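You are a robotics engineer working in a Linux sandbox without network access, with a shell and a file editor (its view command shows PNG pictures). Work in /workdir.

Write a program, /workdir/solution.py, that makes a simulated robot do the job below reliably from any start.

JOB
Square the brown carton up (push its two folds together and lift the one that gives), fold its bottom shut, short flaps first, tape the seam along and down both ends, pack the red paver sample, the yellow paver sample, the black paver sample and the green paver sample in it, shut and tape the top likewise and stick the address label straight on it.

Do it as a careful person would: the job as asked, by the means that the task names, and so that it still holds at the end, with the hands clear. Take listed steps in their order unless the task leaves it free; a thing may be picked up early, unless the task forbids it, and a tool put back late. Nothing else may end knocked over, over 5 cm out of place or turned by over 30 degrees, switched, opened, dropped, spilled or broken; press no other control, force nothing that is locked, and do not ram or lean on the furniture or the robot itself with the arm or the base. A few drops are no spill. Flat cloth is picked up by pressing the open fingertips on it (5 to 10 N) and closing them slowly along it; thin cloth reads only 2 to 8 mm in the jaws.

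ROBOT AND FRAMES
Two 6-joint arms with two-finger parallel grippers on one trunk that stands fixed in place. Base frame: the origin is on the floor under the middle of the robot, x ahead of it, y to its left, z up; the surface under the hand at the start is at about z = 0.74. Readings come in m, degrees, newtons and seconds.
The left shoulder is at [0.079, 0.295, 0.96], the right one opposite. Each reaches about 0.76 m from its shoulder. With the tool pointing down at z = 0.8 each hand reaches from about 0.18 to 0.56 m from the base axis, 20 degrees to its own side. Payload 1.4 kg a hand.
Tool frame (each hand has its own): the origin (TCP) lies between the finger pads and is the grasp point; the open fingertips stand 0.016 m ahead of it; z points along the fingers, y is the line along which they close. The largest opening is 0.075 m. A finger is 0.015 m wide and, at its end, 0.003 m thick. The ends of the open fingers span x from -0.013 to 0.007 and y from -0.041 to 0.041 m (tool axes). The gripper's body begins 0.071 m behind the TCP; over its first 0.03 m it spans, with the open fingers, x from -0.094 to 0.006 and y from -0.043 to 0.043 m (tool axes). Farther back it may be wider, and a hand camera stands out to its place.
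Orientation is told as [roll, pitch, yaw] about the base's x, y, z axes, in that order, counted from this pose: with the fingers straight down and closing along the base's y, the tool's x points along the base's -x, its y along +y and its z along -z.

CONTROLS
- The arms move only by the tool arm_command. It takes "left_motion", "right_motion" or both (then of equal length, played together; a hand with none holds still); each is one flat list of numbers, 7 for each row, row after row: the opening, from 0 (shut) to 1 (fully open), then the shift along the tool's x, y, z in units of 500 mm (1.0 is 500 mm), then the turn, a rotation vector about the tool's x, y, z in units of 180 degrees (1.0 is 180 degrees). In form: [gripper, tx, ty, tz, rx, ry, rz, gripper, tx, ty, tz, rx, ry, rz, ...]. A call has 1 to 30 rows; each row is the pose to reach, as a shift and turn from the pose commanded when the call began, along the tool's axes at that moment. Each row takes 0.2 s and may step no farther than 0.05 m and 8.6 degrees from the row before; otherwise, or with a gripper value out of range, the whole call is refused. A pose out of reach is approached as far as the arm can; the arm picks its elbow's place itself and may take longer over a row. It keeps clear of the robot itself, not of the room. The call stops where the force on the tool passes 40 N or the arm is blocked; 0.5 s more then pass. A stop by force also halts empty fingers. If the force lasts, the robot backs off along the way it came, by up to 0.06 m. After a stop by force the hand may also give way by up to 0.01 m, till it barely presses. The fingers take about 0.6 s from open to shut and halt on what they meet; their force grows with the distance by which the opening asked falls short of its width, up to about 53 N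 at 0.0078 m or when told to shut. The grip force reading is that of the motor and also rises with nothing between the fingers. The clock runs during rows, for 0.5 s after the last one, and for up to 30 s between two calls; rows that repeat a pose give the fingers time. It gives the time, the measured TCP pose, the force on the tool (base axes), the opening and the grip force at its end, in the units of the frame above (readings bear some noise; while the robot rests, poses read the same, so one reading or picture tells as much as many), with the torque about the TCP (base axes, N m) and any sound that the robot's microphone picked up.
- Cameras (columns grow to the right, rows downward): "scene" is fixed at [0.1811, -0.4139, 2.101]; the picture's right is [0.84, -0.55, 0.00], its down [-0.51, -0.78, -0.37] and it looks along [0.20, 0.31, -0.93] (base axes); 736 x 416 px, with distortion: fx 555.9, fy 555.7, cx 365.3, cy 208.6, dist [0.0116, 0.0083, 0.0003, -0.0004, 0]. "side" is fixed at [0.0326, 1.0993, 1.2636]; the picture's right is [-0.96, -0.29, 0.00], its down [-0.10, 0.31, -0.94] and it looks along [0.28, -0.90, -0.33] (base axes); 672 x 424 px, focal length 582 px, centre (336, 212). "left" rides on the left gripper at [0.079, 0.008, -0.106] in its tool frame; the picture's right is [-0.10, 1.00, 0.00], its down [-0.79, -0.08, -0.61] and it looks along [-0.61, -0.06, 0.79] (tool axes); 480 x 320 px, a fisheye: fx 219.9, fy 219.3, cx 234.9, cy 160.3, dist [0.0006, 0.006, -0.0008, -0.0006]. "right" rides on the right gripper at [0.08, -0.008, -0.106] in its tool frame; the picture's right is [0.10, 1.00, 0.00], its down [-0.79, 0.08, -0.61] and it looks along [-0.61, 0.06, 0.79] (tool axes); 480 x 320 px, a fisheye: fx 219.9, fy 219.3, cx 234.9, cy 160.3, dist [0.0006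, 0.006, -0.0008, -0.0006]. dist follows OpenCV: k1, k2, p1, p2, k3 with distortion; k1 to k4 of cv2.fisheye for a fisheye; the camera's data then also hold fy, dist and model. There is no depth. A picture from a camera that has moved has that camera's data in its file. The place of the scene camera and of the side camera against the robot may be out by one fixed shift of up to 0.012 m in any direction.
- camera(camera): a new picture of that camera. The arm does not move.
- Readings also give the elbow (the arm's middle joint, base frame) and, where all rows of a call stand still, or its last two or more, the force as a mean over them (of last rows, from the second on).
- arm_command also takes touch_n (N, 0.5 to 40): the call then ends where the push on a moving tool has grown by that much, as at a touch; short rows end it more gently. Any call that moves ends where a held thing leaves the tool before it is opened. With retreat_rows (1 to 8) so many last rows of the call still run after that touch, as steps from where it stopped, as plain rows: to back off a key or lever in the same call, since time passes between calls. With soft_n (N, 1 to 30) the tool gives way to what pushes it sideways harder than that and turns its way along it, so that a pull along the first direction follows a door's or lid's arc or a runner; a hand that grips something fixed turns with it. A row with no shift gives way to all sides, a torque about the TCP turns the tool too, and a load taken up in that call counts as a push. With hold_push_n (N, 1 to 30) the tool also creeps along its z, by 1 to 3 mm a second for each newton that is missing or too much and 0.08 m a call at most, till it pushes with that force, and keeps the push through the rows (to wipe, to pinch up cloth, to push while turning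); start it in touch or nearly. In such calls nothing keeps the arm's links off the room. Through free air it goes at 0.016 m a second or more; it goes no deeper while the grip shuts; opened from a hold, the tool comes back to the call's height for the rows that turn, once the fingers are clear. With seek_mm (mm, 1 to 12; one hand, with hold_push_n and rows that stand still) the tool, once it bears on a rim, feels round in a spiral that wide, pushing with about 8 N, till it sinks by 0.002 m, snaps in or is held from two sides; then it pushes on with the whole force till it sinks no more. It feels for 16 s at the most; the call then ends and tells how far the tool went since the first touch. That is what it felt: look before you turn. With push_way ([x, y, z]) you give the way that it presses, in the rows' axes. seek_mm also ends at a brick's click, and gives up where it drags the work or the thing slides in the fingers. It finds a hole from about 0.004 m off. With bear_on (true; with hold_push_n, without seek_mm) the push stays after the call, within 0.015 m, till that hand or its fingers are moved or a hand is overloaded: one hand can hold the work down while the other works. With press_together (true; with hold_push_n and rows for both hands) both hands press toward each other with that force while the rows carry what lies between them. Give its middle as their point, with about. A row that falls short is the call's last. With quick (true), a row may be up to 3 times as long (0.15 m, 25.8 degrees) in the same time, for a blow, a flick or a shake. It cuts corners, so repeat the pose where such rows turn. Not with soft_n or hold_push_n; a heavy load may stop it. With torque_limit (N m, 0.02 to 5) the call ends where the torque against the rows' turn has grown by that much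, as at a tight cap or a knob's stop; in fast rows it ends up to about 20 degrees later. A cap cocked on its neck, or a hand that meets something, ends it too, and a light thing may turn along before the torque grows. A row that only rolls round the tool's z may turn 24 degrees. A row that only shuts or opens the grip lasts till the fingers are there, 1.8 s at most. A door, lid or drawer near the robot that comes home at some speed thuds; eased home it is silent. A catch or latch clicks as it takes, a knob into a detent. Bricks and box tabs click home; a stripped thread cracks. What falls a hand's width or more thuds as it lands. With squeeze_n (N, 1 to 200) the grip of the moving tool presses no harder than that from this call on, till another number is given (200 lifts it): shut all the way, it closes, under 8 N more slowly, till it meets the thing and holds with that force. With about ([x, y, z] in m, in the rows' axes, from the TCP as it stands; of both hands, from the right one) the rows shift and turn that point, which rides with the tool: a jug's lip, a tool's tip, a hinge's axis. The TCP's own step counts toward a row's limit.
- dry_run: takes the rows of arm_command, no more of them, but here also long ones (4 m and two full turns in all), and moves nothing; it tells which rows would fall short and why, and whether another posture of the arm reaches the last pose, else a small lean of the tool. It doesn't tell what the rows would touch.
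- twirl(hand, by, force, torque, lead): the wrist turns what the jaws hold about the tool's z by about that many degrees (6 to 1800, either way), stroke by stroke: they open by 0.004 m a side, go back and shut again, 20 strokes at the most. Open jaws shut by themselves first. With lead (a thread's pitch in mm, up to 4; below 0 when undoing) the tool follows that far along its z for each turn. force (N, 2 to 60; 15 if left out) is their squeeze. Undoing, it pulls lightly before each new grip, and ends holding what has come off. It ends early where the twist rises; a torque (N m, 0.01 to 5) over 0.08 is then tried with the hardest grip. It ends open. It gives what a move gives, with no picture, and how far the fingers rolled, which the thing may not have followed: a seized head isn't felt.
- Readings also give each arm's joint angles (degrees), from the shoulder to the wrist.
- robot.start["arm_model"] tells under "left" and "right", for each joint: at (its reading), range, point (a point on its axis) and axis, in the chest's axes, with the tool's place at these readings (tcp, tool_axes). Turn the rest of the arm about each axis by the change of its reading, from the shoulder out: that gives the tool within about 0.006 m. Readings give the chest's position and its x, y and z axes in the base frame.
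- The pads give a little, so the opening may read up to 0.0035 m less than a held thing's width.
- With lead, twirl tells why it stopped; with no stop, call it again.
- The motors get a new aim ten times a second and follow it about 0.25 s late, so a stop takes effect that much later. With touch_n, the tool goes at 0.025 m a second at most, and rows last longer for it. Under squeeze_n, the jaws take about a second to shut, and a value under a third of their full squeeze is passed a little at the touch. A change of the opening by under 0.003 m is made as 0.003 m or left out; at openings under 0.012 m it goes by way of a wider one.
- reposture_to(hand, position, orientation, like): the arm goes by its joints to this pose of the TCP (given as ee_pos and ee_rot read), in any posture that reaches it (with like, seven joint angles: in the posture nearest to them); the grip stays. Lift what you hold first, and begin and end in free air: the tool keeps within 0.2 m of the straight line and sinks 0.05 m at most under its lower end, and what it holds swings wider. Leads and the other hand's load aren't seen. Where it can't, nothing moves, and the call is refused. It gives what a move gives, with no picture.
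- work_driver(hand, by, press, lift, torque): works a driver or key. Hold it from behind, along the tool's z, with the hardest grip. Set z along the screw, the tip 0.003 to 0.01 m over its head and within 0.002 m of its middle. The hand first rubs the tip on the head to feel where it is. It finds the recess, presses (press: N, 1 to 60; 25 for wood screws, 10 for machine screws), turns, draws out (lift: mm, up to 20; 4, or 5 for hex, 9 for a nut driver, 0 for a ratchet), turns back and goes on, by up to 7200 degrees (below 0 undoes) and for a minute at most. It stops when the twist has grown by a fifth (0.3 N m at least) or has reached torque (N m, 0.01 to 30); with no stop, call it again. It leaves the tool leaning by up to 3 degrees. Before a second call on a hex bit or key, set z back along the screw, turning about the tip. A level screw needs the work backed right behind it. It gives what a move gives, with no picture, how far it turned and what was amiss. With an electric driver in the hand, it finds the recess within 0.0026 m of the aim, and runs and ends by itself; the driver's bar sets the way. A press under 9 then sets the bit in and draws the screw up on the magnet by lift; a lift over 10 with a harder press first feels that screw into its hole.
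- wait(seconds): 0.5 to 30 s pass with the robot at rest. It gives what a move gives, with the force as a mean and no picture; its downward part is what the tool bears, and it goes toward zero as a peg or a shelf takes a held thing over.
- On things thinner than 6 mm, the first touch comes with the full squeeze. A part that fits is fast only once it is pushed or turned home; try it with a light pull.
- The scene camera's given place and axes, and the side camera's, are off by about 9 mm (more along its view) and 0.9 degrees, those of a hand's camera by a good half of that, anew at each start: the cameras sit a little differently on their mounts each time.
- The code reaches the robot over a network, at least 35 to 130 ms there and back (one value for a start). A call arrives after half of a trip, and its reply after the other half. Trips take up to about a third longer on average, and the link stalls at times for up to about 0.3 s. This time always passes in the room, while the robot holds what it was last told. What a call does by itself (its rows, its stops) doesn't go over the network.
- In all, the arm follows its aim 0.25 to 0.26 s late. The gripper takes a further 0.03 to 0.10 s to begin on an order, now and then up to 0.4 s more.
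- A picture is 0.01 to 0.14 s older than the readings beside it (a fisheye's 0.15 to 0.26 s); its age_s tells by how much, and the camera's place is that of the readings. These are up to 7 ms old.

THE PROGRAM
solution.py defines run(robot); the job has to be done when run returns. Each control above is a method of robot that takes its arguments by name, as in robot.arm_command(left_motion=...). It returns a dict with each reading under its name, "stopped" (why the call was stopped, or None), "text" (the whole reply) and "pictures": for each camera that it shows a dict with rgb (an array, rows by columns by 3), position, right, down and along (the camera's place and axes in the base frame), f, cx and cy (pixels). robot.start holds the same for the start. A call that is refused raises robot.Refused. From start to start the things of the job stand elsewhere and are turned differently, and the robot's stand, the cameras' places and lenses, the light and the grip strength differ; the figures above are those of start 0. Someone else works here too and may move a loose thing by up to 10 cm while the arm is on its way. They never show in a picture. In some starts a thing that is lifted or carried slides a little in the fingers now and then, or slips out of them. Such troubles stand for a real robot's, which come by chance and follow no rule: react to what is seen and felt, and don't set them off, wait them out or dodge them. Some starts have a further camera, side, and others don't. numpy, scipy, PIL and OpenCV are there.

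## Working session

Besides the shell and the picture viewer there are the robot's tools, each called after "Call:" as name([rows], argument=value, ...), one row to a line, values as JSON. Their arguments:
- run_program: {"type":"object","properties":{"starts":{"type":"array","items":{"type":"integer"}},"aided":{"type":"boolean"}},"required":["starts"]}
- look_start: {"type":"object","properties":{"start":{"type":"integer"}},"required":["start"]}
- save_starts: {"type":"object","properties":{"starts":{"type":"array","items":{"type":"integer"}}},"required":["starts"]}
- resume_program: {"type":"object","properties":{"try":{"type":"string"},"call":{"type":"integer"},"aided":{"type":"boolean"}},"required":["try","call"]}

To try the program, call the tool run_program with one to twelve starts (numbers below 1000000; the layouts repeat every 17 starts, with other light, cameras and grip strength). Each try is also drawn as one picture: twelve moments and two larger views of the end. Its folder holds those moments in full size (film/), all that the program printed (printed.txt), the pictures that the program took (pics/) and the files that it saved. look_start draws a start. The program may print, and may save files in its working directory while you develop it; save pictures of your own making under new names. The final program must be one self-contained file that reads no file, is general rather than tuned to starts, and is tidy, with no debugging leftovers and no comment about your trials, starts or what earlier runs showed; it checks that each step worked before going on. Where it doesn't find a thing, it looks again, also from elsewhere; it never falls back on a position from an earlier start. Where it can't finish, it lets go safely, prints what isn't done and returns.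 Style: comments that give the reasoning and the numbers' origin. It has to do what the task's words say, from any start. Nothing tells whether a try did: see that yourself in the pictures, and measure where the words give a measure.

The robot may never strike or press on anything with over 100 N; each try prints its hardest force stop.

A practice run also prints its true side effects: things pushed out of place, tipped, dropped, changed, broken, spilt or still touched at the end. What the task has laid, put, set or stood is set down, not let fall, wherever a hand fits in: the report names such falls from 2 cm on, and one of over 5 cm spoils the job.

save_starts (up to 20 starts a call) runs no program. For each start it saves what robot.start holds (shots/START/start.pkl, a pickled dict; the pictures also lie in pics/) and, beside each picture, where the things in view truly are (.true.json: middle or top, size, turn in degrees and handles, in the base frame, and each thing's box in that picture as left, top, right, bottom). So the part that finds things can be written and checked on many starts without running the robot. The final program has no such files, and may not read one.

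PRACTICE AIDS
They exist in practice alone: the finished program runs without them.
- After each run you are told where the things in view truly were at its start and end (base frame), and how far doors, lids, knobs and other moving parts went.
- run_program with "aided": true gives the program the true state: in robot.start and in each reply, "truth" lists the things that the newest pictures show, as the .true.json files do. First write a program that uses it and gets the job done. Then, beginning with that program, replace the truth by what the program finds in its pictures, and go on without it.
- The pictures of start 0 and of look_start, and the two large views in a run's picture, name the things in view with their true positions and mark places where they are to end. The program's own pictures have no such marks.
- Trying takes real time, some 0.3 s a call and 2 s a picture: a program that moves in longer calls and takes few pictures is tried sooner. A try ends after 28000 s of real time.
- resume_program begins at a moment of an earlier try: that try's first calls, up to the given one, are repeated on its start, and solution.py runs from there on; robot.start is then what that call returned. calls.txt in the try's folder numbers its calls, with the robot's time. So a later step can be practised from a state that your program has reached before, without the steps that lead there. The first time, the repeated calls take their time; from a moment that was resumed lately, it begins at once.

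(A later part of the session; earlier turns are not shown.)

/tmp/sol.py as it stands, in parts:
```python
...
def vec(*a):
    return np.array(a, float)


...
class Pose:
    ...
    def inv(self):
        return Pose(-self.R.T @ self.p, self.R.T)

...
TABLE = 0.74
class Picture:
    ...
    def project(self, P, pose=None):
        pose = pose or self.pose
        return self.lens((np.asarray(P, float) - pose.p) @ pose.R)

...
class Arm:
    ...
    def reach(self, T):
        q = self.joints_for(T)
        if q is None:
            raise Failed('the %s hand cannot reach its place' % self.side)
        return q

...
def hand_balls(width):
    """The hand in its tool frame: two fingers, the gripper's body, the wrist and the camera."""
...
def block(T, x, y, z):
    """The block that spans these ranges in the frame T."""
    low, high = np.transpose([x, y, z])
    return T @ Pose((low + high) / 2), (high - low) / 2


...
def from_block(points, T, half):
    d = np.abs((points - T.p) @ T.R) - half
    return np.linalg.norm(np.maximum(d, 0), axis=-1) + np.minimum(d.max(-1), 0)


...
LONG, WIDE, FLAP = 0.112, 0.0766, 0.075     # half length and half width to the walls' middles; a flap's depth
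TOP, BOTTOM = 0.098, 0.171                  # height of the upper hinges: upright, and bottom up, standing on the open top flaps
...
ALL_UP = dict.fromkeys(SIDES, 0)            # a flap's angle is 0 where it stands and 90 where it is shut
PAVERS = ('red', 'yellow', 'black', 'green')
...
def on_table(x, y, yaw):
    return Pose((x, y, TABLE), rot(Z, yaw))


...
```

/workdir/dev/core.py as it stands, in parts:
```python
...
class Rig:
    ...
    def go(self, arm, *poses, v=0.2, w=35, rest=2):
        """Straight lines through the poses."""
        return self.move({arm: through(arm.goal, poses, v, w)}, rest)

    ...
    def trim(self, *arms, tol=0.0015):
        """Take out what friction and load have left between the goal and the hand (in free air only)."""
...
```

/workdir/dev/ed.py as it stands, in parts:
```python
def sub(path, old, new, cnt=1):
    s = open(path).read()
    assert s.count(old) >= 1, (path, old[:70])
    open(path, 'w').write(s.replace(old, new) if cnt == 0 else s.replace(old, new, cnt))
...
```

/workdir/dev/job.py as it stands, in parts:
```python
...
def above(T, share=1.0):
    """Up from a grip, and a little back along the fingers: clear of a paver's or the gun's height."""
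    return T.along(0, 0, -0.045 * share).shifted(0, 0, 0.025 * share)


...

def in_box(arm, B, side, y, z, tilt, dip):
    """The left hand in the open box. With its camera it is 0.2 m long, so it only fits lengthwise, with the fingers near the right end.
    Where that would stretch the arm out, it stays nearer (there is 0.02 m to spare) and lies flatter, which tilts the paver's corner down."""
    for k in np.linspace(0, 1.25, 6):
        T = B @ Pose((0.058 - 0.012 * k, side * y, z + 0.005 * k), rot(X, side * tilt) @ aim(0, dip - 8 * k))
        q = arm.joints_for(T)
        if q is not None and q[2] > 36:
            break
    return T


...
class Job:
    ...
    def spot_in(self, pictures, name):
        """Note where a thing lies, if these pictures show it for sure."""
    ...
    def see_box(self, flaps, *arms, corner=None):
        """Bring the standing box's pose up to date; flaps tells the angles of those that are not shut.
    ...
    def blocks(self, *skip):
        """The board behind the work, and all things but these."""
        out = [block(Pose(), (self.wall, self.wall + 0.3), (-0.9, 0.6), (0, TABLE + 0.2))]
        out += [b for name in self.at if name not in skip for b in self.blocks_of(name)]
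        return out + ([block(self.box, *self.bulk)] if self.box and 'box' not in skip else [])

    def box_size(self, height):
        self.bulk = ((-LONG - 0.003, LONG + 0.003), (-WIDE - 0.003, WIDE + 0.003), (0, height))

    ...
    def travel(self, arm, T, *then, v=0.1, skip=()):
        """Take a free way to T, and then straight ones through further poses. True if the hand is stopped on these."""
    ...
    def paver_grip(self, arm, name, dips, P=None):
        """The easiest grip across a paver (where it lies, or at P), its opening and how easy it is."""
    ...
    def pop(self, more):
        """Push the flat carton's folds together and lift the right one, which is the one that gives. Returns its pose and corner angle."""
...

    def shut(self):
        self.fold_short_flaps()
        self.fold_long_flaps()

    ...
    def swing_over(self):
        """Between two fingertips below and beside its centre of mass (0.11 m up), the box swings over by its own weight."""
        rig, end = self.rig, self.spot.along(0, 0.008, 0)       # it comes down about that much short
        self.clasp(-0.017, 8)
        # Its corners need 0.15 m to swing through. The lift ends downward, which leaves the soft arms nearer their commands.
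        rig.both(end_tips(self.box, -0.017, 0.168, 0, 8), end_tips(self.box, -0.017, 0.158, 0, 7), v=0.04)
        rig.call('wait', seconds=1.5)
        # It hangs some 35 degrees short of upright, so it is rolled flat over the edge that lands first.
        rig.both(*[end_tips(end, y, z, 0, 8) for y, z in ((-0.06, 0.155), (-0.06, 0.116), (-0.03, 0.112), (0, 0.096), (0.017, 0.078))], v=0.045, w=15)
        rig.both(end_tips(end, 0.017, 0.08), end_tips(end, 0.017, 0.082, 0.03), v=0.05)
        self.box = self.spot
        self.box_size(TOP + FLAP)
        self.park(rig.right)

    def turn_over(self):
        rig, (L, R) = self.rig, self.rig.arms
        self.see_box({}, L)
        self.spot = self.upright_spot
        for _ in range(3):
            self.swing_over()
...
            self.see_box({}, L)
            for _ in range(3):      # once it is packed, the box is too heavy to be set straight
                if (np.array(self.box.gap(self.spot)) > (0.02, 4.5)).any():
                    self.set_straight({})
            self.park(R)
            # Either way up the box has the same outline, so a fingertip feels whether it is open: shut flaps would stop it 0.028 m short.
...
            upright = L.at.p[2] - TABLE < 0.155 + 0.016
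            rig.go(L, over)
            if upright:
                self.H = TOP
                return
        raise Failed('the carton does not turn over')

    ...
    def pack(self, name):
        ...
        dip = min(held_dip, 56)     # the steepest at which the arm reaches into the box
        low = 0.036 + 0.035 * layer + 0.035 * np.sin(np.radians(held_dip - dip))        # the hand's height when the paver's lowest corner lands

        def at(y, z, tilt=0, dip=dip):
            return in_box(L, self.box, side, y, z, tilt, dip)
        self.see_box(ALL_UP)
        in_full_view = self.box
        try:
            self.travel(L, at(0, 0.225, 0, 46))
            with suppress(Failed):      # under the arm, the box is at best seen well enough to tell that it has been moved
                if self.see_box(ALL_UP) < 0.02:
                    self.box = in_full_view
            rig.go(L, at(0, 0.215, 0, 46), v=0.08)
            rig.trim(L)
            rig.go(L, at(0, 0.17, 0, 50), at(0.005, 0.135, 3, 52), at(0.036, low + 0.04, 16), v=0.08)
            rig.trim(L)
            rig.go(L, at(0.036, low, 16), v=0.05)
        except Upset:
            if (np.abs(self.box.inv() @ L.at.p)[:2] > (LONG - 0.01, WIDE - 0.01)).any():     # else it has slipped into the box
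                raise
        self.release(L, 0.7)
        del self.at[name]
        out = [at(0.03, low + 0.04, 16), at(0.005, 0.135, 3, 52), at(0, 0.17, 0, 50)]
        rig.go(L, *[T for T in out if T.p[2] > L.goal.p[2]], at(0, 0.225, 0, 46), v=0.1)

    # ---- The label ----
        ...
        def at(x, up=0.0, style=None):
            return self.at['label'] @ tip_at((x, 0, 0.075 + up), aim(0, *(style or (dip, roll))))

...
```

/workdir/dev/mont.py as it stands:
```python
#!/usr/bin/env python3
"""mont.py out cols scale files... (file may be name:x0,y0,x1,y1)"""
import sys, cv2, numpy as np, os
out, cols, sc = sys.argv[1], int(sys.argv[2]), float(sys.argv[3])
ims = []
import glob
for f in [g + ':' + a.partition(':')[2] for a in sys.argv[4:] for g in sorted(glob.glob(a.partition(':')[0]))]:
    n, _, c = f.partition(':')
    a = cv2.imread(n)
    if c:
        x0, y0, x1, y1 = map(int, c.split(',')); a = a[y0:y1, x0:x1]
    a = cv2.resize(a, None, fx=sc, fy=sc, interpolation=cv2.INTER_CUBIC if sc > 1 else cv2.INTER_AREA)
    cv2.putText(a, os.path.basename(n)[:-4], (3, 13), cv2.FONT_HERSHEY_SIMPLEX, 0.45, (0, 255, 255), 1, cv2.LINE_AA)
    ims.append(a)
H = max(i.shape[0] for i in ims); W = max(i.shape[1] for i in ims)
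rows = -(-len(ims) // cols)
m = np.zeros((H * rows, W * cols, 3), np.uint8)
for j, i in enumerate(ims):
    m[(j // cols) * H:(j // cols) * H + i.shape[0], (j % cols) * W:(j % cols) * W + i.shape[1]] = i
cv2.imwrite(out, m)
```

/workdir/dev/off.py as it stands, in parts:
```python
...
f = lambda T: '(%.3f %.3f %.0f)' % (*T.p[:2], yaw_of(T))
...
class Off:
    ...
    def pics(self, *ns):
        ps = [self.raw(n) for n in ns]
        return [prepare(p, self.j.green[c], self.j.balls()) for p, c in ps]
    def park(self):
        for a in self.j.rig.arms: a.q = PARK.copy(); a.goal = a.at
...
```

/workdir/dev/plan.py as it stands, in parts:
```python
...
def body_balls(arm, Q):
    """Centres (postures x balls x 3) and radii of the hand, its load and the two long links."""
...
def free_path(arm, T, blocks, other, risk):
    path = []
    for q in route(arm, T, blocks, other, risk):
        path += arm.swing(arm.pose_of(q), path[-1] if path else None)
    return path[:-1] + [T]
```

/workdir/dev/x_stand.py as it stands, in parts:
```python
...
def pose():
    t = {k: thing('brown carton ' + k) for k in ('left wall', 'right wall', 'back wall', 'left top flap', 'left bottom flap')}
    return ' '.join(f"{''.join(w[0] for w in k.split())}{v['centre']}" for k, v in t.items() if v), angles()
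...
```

View /workdir/v/a.png

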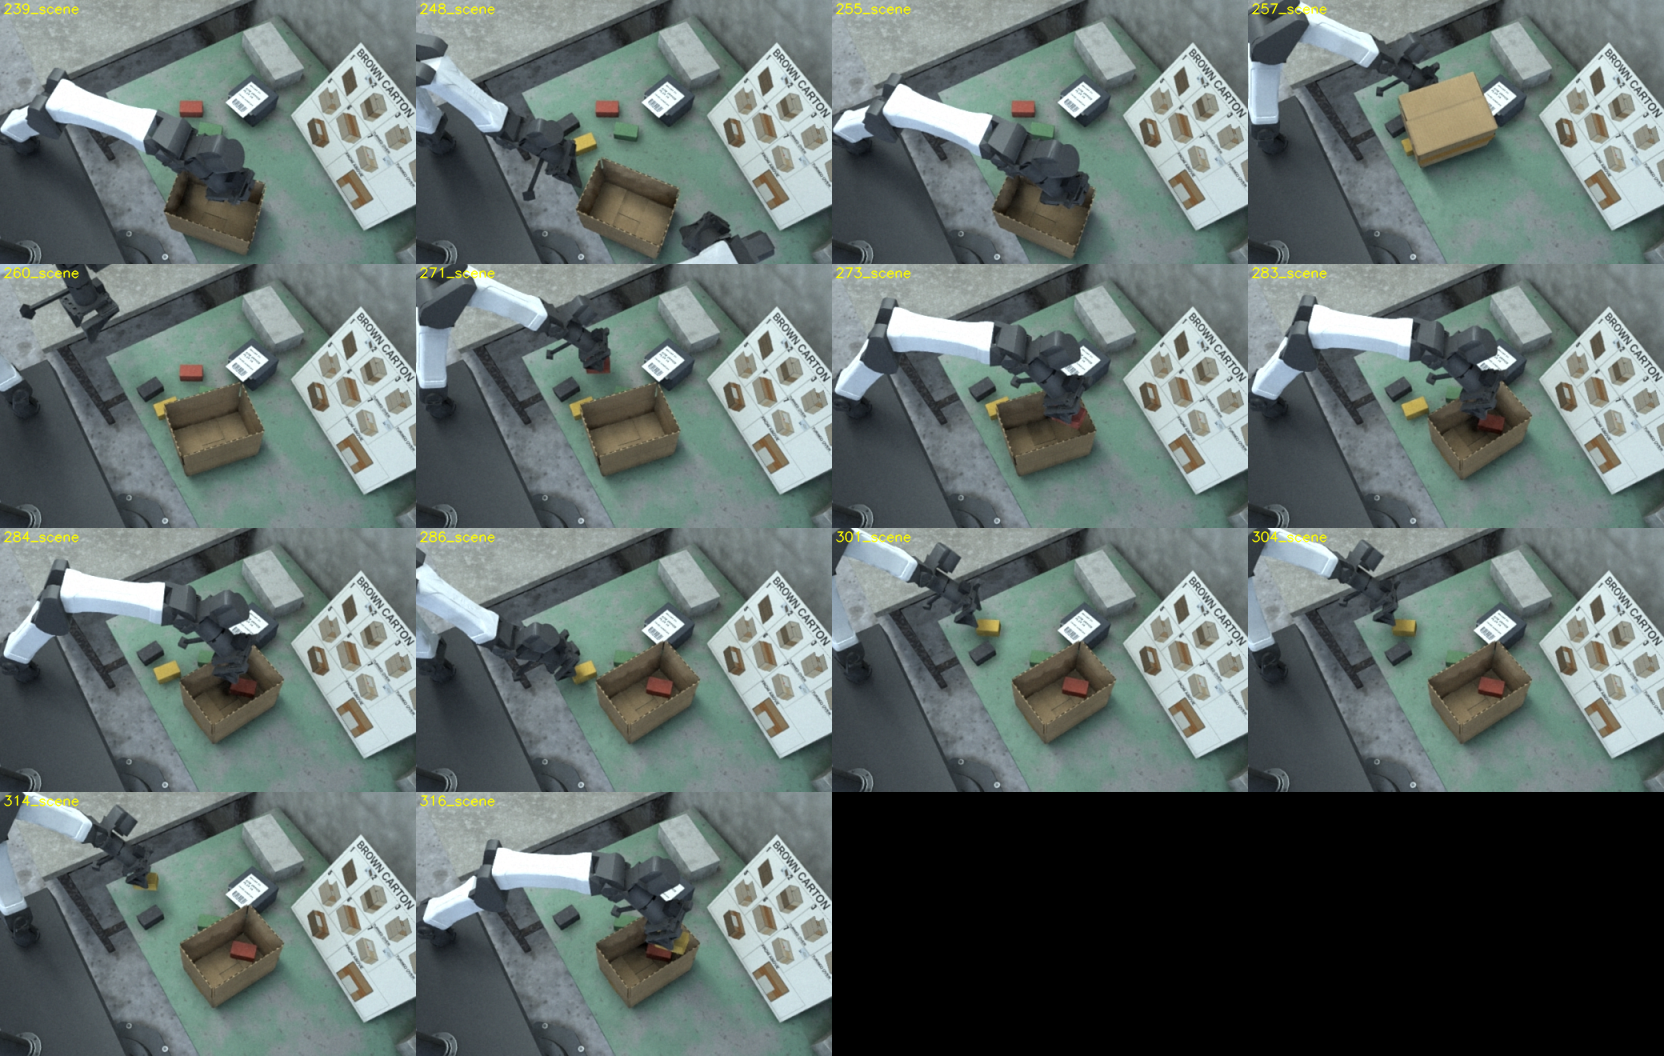

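Call:
save_starts(starts=[176])

```text
shots/176: start.pkl, pics/000_scene.true.json, pics/000_right.true.json, pics/000_left.true.json, pics/000_side.true.json
```

```bash
cd /workdir/dev; cat > d1.py <<'EOF'
from off import *
np.set_printoptions(precision=3, suppress=True, linewidth=200)
o = Off('099', 176); j = o.j; L, R = j.rig.arms; o.park()
print(TOP, FLAP, j.edge)
j.at.pop('carton'); j.at.pop('gun', 0); j.H = TOP; j.box_size(TOP + FLAP)
j.box = on_table(0.425, -0.115, -56)
for ns in ((239, 240), (248, 249, 250)):
    sc = o.pics(*ns); j.look = lambda *a: sc
    if ns[0] == 239: print('hand', L.q.round(), j.box.inv() @ L.at.p)
    j.see_box({}); print(f(j.box)); 
    j.see_box(ALL_UP); print(f(j.box)); 
    for n in PAVERS: print(n, j.spot_in(sc, n), f(j.at[n]), end='; ')
    print()
o.pics(258); print('hand at 258', L.q.round(), L.at.p, L.at.R[:, 2])
Tend = L.at
o.park()
L.goal = in_box(L, j.box, 1, 0, 0.225, 0, 46); L.q = L.reach(L.goal); print(L.q, j.box.inv() @ L.goal.p)
grip, L.opening, e = j.paver_grip(L, 'red', (52, 60, 68)); T = above(j.at['red'] @ grip); print(T.p, T.R[:, 2], e)
p = free_path(L, T, j.blocks(), R, j.risk)
for P in p:
    q = L.reach(P); C, r = body_balls(L, q); d = from_block(C, *block(j.box, *j.bulk))[0] - r
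    print(q.round(), j.box.inv() @ P.p, 'gap %.3f ball %d' % (d.min(), d.argmin()), j.box.inv() @ C[0, d.argmin()])
print(hand_balls(0.06))
EOF
python d1.py; cd ..;  python dev/mont.py v/a.png 3 1.6 "runs/099_start176/pics/239_scene.png:200,60,560,330" "runs/099_start176/pics/255_scene.png:200,60,560,330" "runs/099_start176/pics/257_scene.png:200,0,560,270" "runs/099_start176/pics/240_left.png:60,0,420,270" "runs/099_start176/pics/258_left.png:0,0,360,270" "runs/099_start176/pics/248_scene.png:200,60,560,330"
```

```text
calibrate 7
label True (0.695 0.137 12)
carton True (0.505 -0.163 -110)
gun True (0.712 -0.573 -11)
red True (0.543 0.229 153)
yellow True (0.413 0.154 -7)
black True (0.398 0.243 -2)
green True (0.550 0.119 137)
0.098 0.075 0.3240000000000002
hand [50. 46. 50. 36. 86. -3.] [ 0.055 -0.003  0.225]
(0.431 -0.120 -50)
(0.429 -0.117 -49)
red True (0.541 0.228 152); yellow False (0.413 0.154 -7); black False (0.398 0.243 -2); green True (0.548 0.121 137); 
(0.427 -0.115 -50)
(0.421 -0.118 -54)
red False (0.541 0.228 152); yellow False (0.413 0.154 -7); black False (0.398 0.243 -2); green False (0.548 0.121 137); 
hand at 258 [  4.  27. 114.   0.  77. -17.] [0.515 0.24  0.816] [ 0.533 -0.274 -0.8  ]
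[50.154 47.129 48.281 36.466 87.128 -2.104] [0.058 0.    0.225]
[0.517 0.241 0.826] [ 0.546 -0.285 -0.788] 0.8960000000000001
[47. 45. 53. 33. 87. -3.] [0.052 0.035 0.22 ] gap 0.045 ball 0 [ 0.066 -0.     0.222]
[43. 44. 57. 30. 87. -4.] [0.042 0.069 0.214] gap 0.039 ball 0 [0.058 0.035 0.216]
[40. 42. 62. 27. 86. -5.] [0.031 0.102 0.209] gap 0.033 ball 0 [0.048 0.069 0.21 ]
[37. 40. 66. 24. 86. -6.] [0.016 0.134 0.203] gap 0.034 ball 0 [0.035 0.102 0.204]
[33. 38. 71. 21. 86. -7.] [-0.001  0.165  0.197] gap 0.055 ball 0 [0.02  0.133 0.197]
[30. 37. 75. 18. 86. -8.] [-0.02   0.193  0.191] gap 0.075 ball 4 [-0.027  0.148  0.218]
[ 27.  35.  80.  15.  86. -10.] [-0.041  0.22   0.185] gap 0.090 ball 8 [-0.063  0.161  0.233]
[ 23.  34.  85.  13.  84. -11.] [-0.066  0.238  0.169] gap 0.099 ball 8 [-0.086  0.18   0.218]
[ 20.  32.  90.  11.  83. -12.] [-0.093  0.254  0.154] gap 0.109 ball 8 [-0.111  0.195  0.204]
[ 17.  31.  95.   9.  82. -13.] [-0.121  0.266  0.14 ] gap 0.120 ball 8 [-0.136  0.208  0.19 ]
[ 14.  30. 100.   7.  80. -15.] [-0.149  0.276  0.125] gap 0.136 ball 8 [-0.162  0.218  0.177]
[ 10.  28. 104.   5.  79. -16.] [-0.178  0.282  0.112] gap 0.153 ball 8 [-0.189  0.226  0.164]
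[  7.  27. 109.   3.  78. -17.] [-0.208  0.286  0.098] gap 0.169 ball 10 [-0.189  0.244  0.17 ]
[  4.  26. 114.   1.  76. -18.] [-0.236  0.287  0.086] gap 0.184 ball 12 [-0.196  0.256  0.195]
[[-0.003 -0.032  0.012  0.004]
 [-0.003  0.032  0.012  0.004]
 [-0.004 -0.033 -0.005  0.006]
 [-0.004  0.033 -0.005  0.006]
 [-0.002 -0.037 -0.03   0.007]
 [-0.002  0.037 -0.03   0.007]
 [-0.025 -0.037 -0.03   0.007]
 [-0.025  0.037 -0.03   0.007]
 [-0.004 -0.043 -0.06   0.011]
 [-0.004  0.043 -0.06   0.011]
 [-0.04  -0.042 -0.055  0.011]
 [-0.04   0.042 -0.055  0.011]
 [-0.08  -0.043 -0.07   0.011]
 [-0.08   0.043 -0.07   0.011]
 [-0.009 -0.03  -0.086  0.015]
 [-0.009  0.    -0.086  0.015]
 [-0.009  0.03  -0.086  0.015]
 [-0.044 -0.03  -0.086  0.015]
 [-0.044  0.    -0.086  0.015]
 [-0.044  0.03  -0.086  0.015]
 [-0.079 -0.03  -0.086  0.015]
 [-0.079  0.    -0.086  0.015]
 [-0.079  0.03  -0.086  0.015]
 [-0.044  0.    -0.125  0.033]
 [-0.044  0.    -0.166  0.042]
 [ 0.083  0.    -0.112  0.02 ]
 [ 0.05   0.    -0.115  0.01 ]
 [ 0.02   0.    -0.115  0.012]]
```

View /workdir/v/a.png

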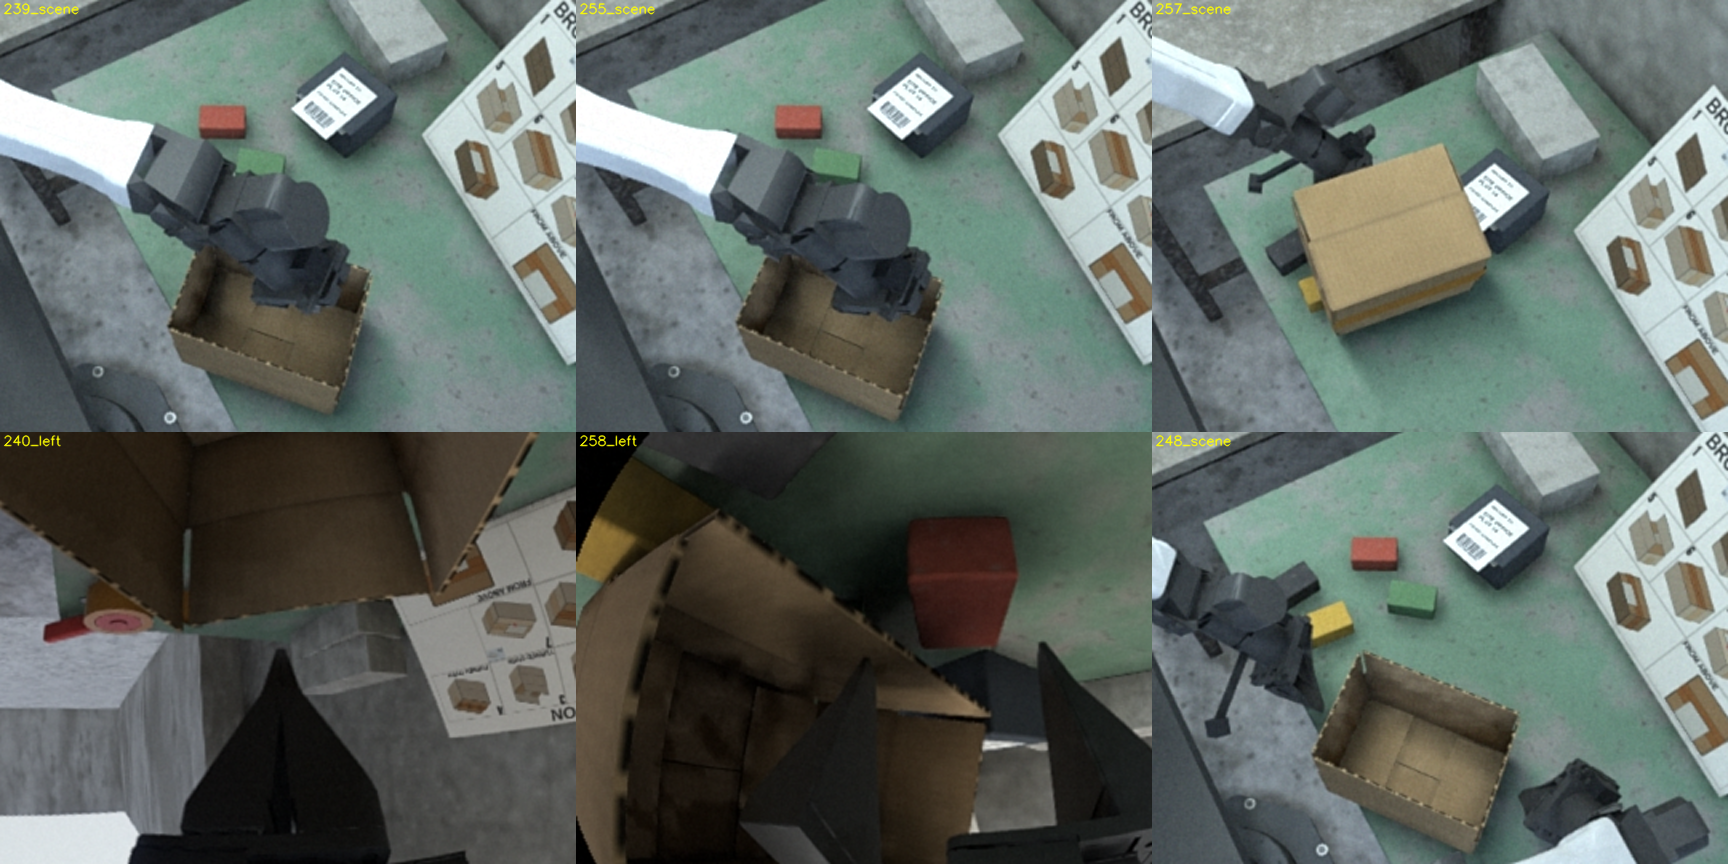

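```bash
cd /workdir/dev; cat > d1.py <<'EOF'
from off import *
np.set_printoptions(precision=3, suppress=True, linewidth=200)
o = Off('099', 176); j = o.j; L, R = j.rig.arms; o.park(); L.opening = 0
B = on_table(0.424, -0.117, -52)
def draw(p, q, crop, k=4):
    im = cv2.resize(np.ascontiguousarray(p.rgb[..., ::-1]).astype(np.uint8), None, fx=k, fy=k, interpolation=cv2.INTER_CUBIC)
    if q is not None:
        C, r = body_balls(L, q)
        for c, rr in zip(C[0], r):
            uv = p.project(c[None])[0]; d = np.linalg.norm(c - p.pose.p)
            cv2.circle(im, tuple(int(v * k + k / 2) for v in uv), int(p.f[0] * rr / d * k), (0, 255, 255), 1)
    rim = [B @ vec(x, y, 0.171) for x, y in ((-LONG, -WIDE), (LONG, -WIDE), (LONG, WIDE), (-LONG, WIDE), (-LONG, -WIDE))]
    for a, b in zip(rim, rim[1:]):
        for uv in p.project(np.linspace(a, b, 40)): cv2.circle(im, tuple(int(v * k + k / 2) for v in uv), 1, (255, 0, 255), -1)
    x0, y0, x1, y1 = crop
    return im[y0 * k:y1 * k, x0 * k:x1 * k]
a, h = o.pics(239, 240); q = L.q.copy(); b = o.pics(255)[0]
crop = (280, 140, 450, 320)
low = L.reach(in_box(L, B, 1, 0, 0.155, 0, 50))
top = np.hstack([draw(a, q, crop), draw(b, q, crop), draw(b, low, crop)])
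d = np.abs(a.rgb.astype(int) - b.rgb).sum(-1)[140:320, 280:450].clip(0, 255).astype(np.uint8)
bot = np.hstack([cv2.resize(draw(h, None, (0, 0, 480, 320), 3), (1080, 720)), cv2.resize(np.dstack([d] * 3), (680, 720)), np.zeros((720, 280, 3), np.uint8)])
cv2.imwrite('../v/a.png', cv2.resize(np.vstack([top, bot]), None, fx=0.8, fy=0.8))
print(L.offset, L.base.p)
EOF
python d1.py
```

```text
[ 0.239 -0.056  0.575  3.023 -0.423 -0.193] [ 0.035  0.002 -0.005]
```

View /workdir/v/a.png

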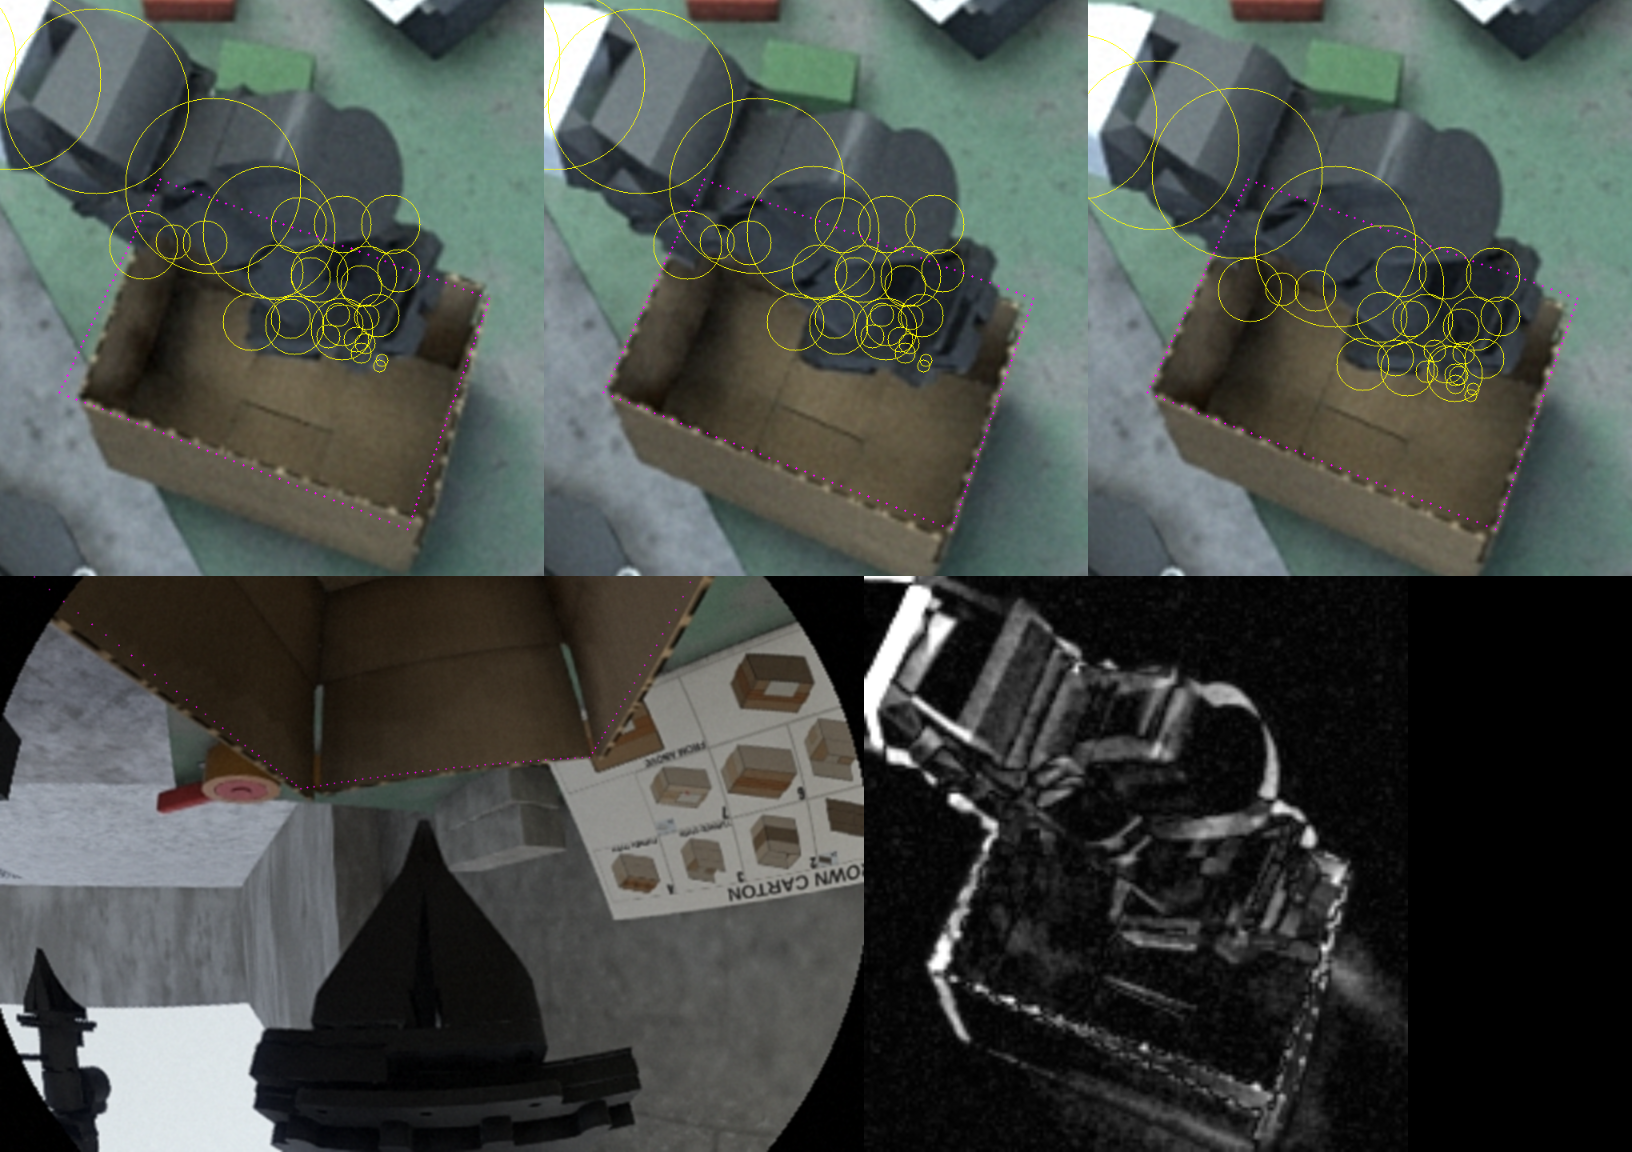

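```bash
cd /workdir/dev; mkdir -p old12; cp job.py see.py core.py plan.py old12/; cat > e1.py <<'EOF'
from ed import *
sub(J, """        self.box_size(TOP + FLAP)
""", """        self.box_size(TOP + FLAP + 0.018)       # a stretched arm may sag, and the least touch on a flap would tip the empty box
""")
sub(J, """    def shut(self):
""", """    def shut(self):
        self.box_size(self.H + FLAP)
""")
sub(J, """            self.travel(L, in_box(L, self.box, 1, 0, 0.225, 0, 46))
""", """            self.travel(L, in_box(L, self.box, 1, 0, OVER, 0, 45))
""")
sub(J, """            over = in_box(L, self.box, 1, 0, 0.225, 0, 46)
            self.travel(L, over, in_box(L, self.box, 1, 0, 0.155, 0, 50), v=0.08)
            upright = L.at.p[2] - TABLE < 0.155 + 0.016
            rig.go(L, over)
""", """            over = in_box(L, self.box, 1, 0, OVER, 0, 45)
            self.travel(L, over, in_box(L, self.box, 1, 0, 0.155, 0, 50), v=0.08)
            upright = L.at.p[2] - TABLE < 0.155 + 0.016
            rig.go(L, over, v=0.1)
            rig.trim(L, tol=0.008)
""")
sub(J, "self.travel(L, at(0, 0.225, 0, 46))", "self.travel(L, at(0, OVER, 0, 45))")
sub(J, """at(0, 0.225, 0, 46), v=0.1)
""", """at(0, OVER, 0, 45), v=0.1)
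        rig.trim(L, tol=0.008)
""")
sub(J, '''def in_box(arm, B''', '''OVER = 0.25     # the height at which the hand comes and goes over the open box: a paver in it clears the flaps by 0.05 m


def in_box(arm, B''')
EOF
python e1.py; grep -n "0.225" job.py; cat dryall.sh
```

```text
cd /workdir/dev; export OMP_NUM_THREADS=1 OPENBLAS_NUM_THREADS=1; echo ${@:-0 1 2 3 4 5 6 7 8 9 10 11 12 13 14 15 16} | tr ' ' '\n' | xargs -P2 -n1 python dry.py 2>&1 | sort -n
```

```bash
cd /workdir/dev; (timeout 400 python dry.py 6 15 16 1 8 0 > o1.txt 2>&1 & timeout 400 python dry.py 12 10 3 14 2 5 > o2.txt 2>&1; wait); cat o1.txt o2.txt | cut -c1-260
```

```text
6 (0.41 -0.11 -56) (0.47 -0.15 -92) (0.54 -0.57 40) t 706 cpu 27 puts 4 nudges 0 slides 2 roll_left_half:1066fix=8 
15 (0.41 -0.11 -56) (0.43 -0.25 -84) (0.44 -0.63 25) t 800 cpu 46 puts 7 nudges 0 slides 6 take:448fix=7 roll_left_half:1061fix=7 roll_left_half:1066fix=6 stick_label:1234l=9 
16 (0.41 -0.11 -56) (0.43 -0.27 -92) (0.44 -0.66 10) t 793 cpu 40 puts 7 nudges 0 slides 5 pack:1182l=8 roll_left_half:1061fix=7 roll_left_half:1066fix=6 
1 (0.41 -0.11 -56) (0.43 -0.23 -92) (0.65 -0.61 25) t 742 cpu 33 puts 5 nudges 0 slides 2 put:474r=8 take:448fix=6 roll_left_half:1061fix=7 roll_left_half:1066fix=6 
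8 (0.41 -0.11 -56) (0.47 -0.09 -84) (0.54 -0.47 40) t 785 cpu 36 puts 7 nudges 4 slides 2 nudge:551l=9 roll_left_half:1061fix=7 roll_left_half:1066fix=6 
0 (0.41 -0.11 -56) (0.43 -0.19 -92) (0.62 -0.61 25) t 782 cpu 39 puts 6 nudges 0 slides 6 take:456fix=3 put:474r=9 roll_left_half:1061fix=7 roll_left_half:1066fix=6 
12 (0.42 -0.11 -56) (0.47 -0.09 -84) (0.54 -0.47 40) t 751 cpu 29 puts 6 nudges 0 slides 2 turn_over:1144l=9 turn_over:1152l=9 turn_over:1154l=9 pack:1182l=9 pack:1197l=9 roll_left_half:1066fix=8 
10 (0.41 -0.11 -56) (0.41 -0.23 -100) (0.56 -0.63 25) t 769 cpu 34 puts 6 nudges 0 slides 4 take:448fix=6 pack:1182l=8 roll_left_half:1059gap=16 roll_left_half:1060gap=17 roll_left_half:1061fix=7 roll_left_half:1066fix=6 
3 (0.41 -0.11 -56) (0.43 -0.19 -92) (0.39 -0.57 40) t 797 cpu 44 puts 6 nudges 0 slides 10 slide_carton:676fix=6 pack:1182l=7 roll_left_half:1061fix=7 roll_left_half:1066fix=6 
14 (0.41 -0.11 -56) (0.43 -0.13 -84) (0.54 -0.54 40) t 778 cpu 36 puts 6 nudges 5 slides 2 roll_left_half:1061fix=7 roll_left_half:1066fix=6 
2 (0.41 -0.11 -56) (0.43 -0.13 -84) (0.65 -0.61 25) t 842 cpu 45 puts 8 nudges 8 slides 4 put:474r=7 nudge:551l=9 take:448fix=6 nudge:551fix=-2 nudge:554fix=2 roll_left_half:1061fix=7 roll_left_half:1066fix=6 
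5 (0.41 -0.11 -56) (0.45 -0.11 -84) (0.41 -0.68 10) t 794 cpu 49 puts 7 nudges 0 slides 6 put:476fix=8 slide_carton:676fix=5 bend_over:738fix=9 take:448fix=8 take:451fix=8 take:456fix=8 take:440fix=9 roll_left_half:1061fix=7 roll_left_half:1066fix=6 
```

```bash
cd /workdir; python dev/build.py | tail -3; cp solution.py dev/sol_v5.py; diff dev/sol_v4.py solution.py; grep -n -i -E "\bstart [0-9]|trial|debug|open\(|pickle|truth" solution.py | head
```

```text
unused [] twice set() lines 2392 longest 155
undefined ['name', 'x', 'a', 'z', 'dip', 'j']
1217a1218,1220
> OVER = 0.25     # the height at which the hand comes and goes over the open box: a paver in it clears the flaps by 0.05 m
> 
> 
2079a2083
>         self.box_size(self.H + FLAP)
2216c2220
<         self.box_size(TOP + FLAP)
---
>         self.box_size(TOP + FLAP + 0.018)       # a stretched arm may sag, and the least touch on a flap would tip the empty box
2225c2229
<             self.travel(L, in_box(L, self.box, 1, 0, 0.225, 0, 46))
---
>             self.travel(L, in_box(L, self.box, 1, 0, OVER, 0, 45))
2232c2236
<             over = in_box(L, self.box, 1, 0, 0.225, 0, 46)
---
>             over = in_box(L, self.box, 1, 0, OVER, 0, 45)
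2235c2239,2240
<             rig.go(L, over)
---
>             rig.go(L, over, v=0.1)
>             rig.trim(L, tol=0.008)
2262c2267
<             self.travel(L, at(0, 0.225, 0, 46))
---
>             self.travel(L, at(0, OVER, 0, 45))
2277c2282,2283
<         rig.go(L, *[T for T in out if T.p[2] > L.goal.p[2]], at(0, 0.225, 0, 46), v=0.1)
---
>         rig.go(L, *[T for T in out if T.p[2] > L.goal.p[2]], at(0, OVER, 0, 45), v=0.1)
>         rig.trim(L, tol=0.008)
```

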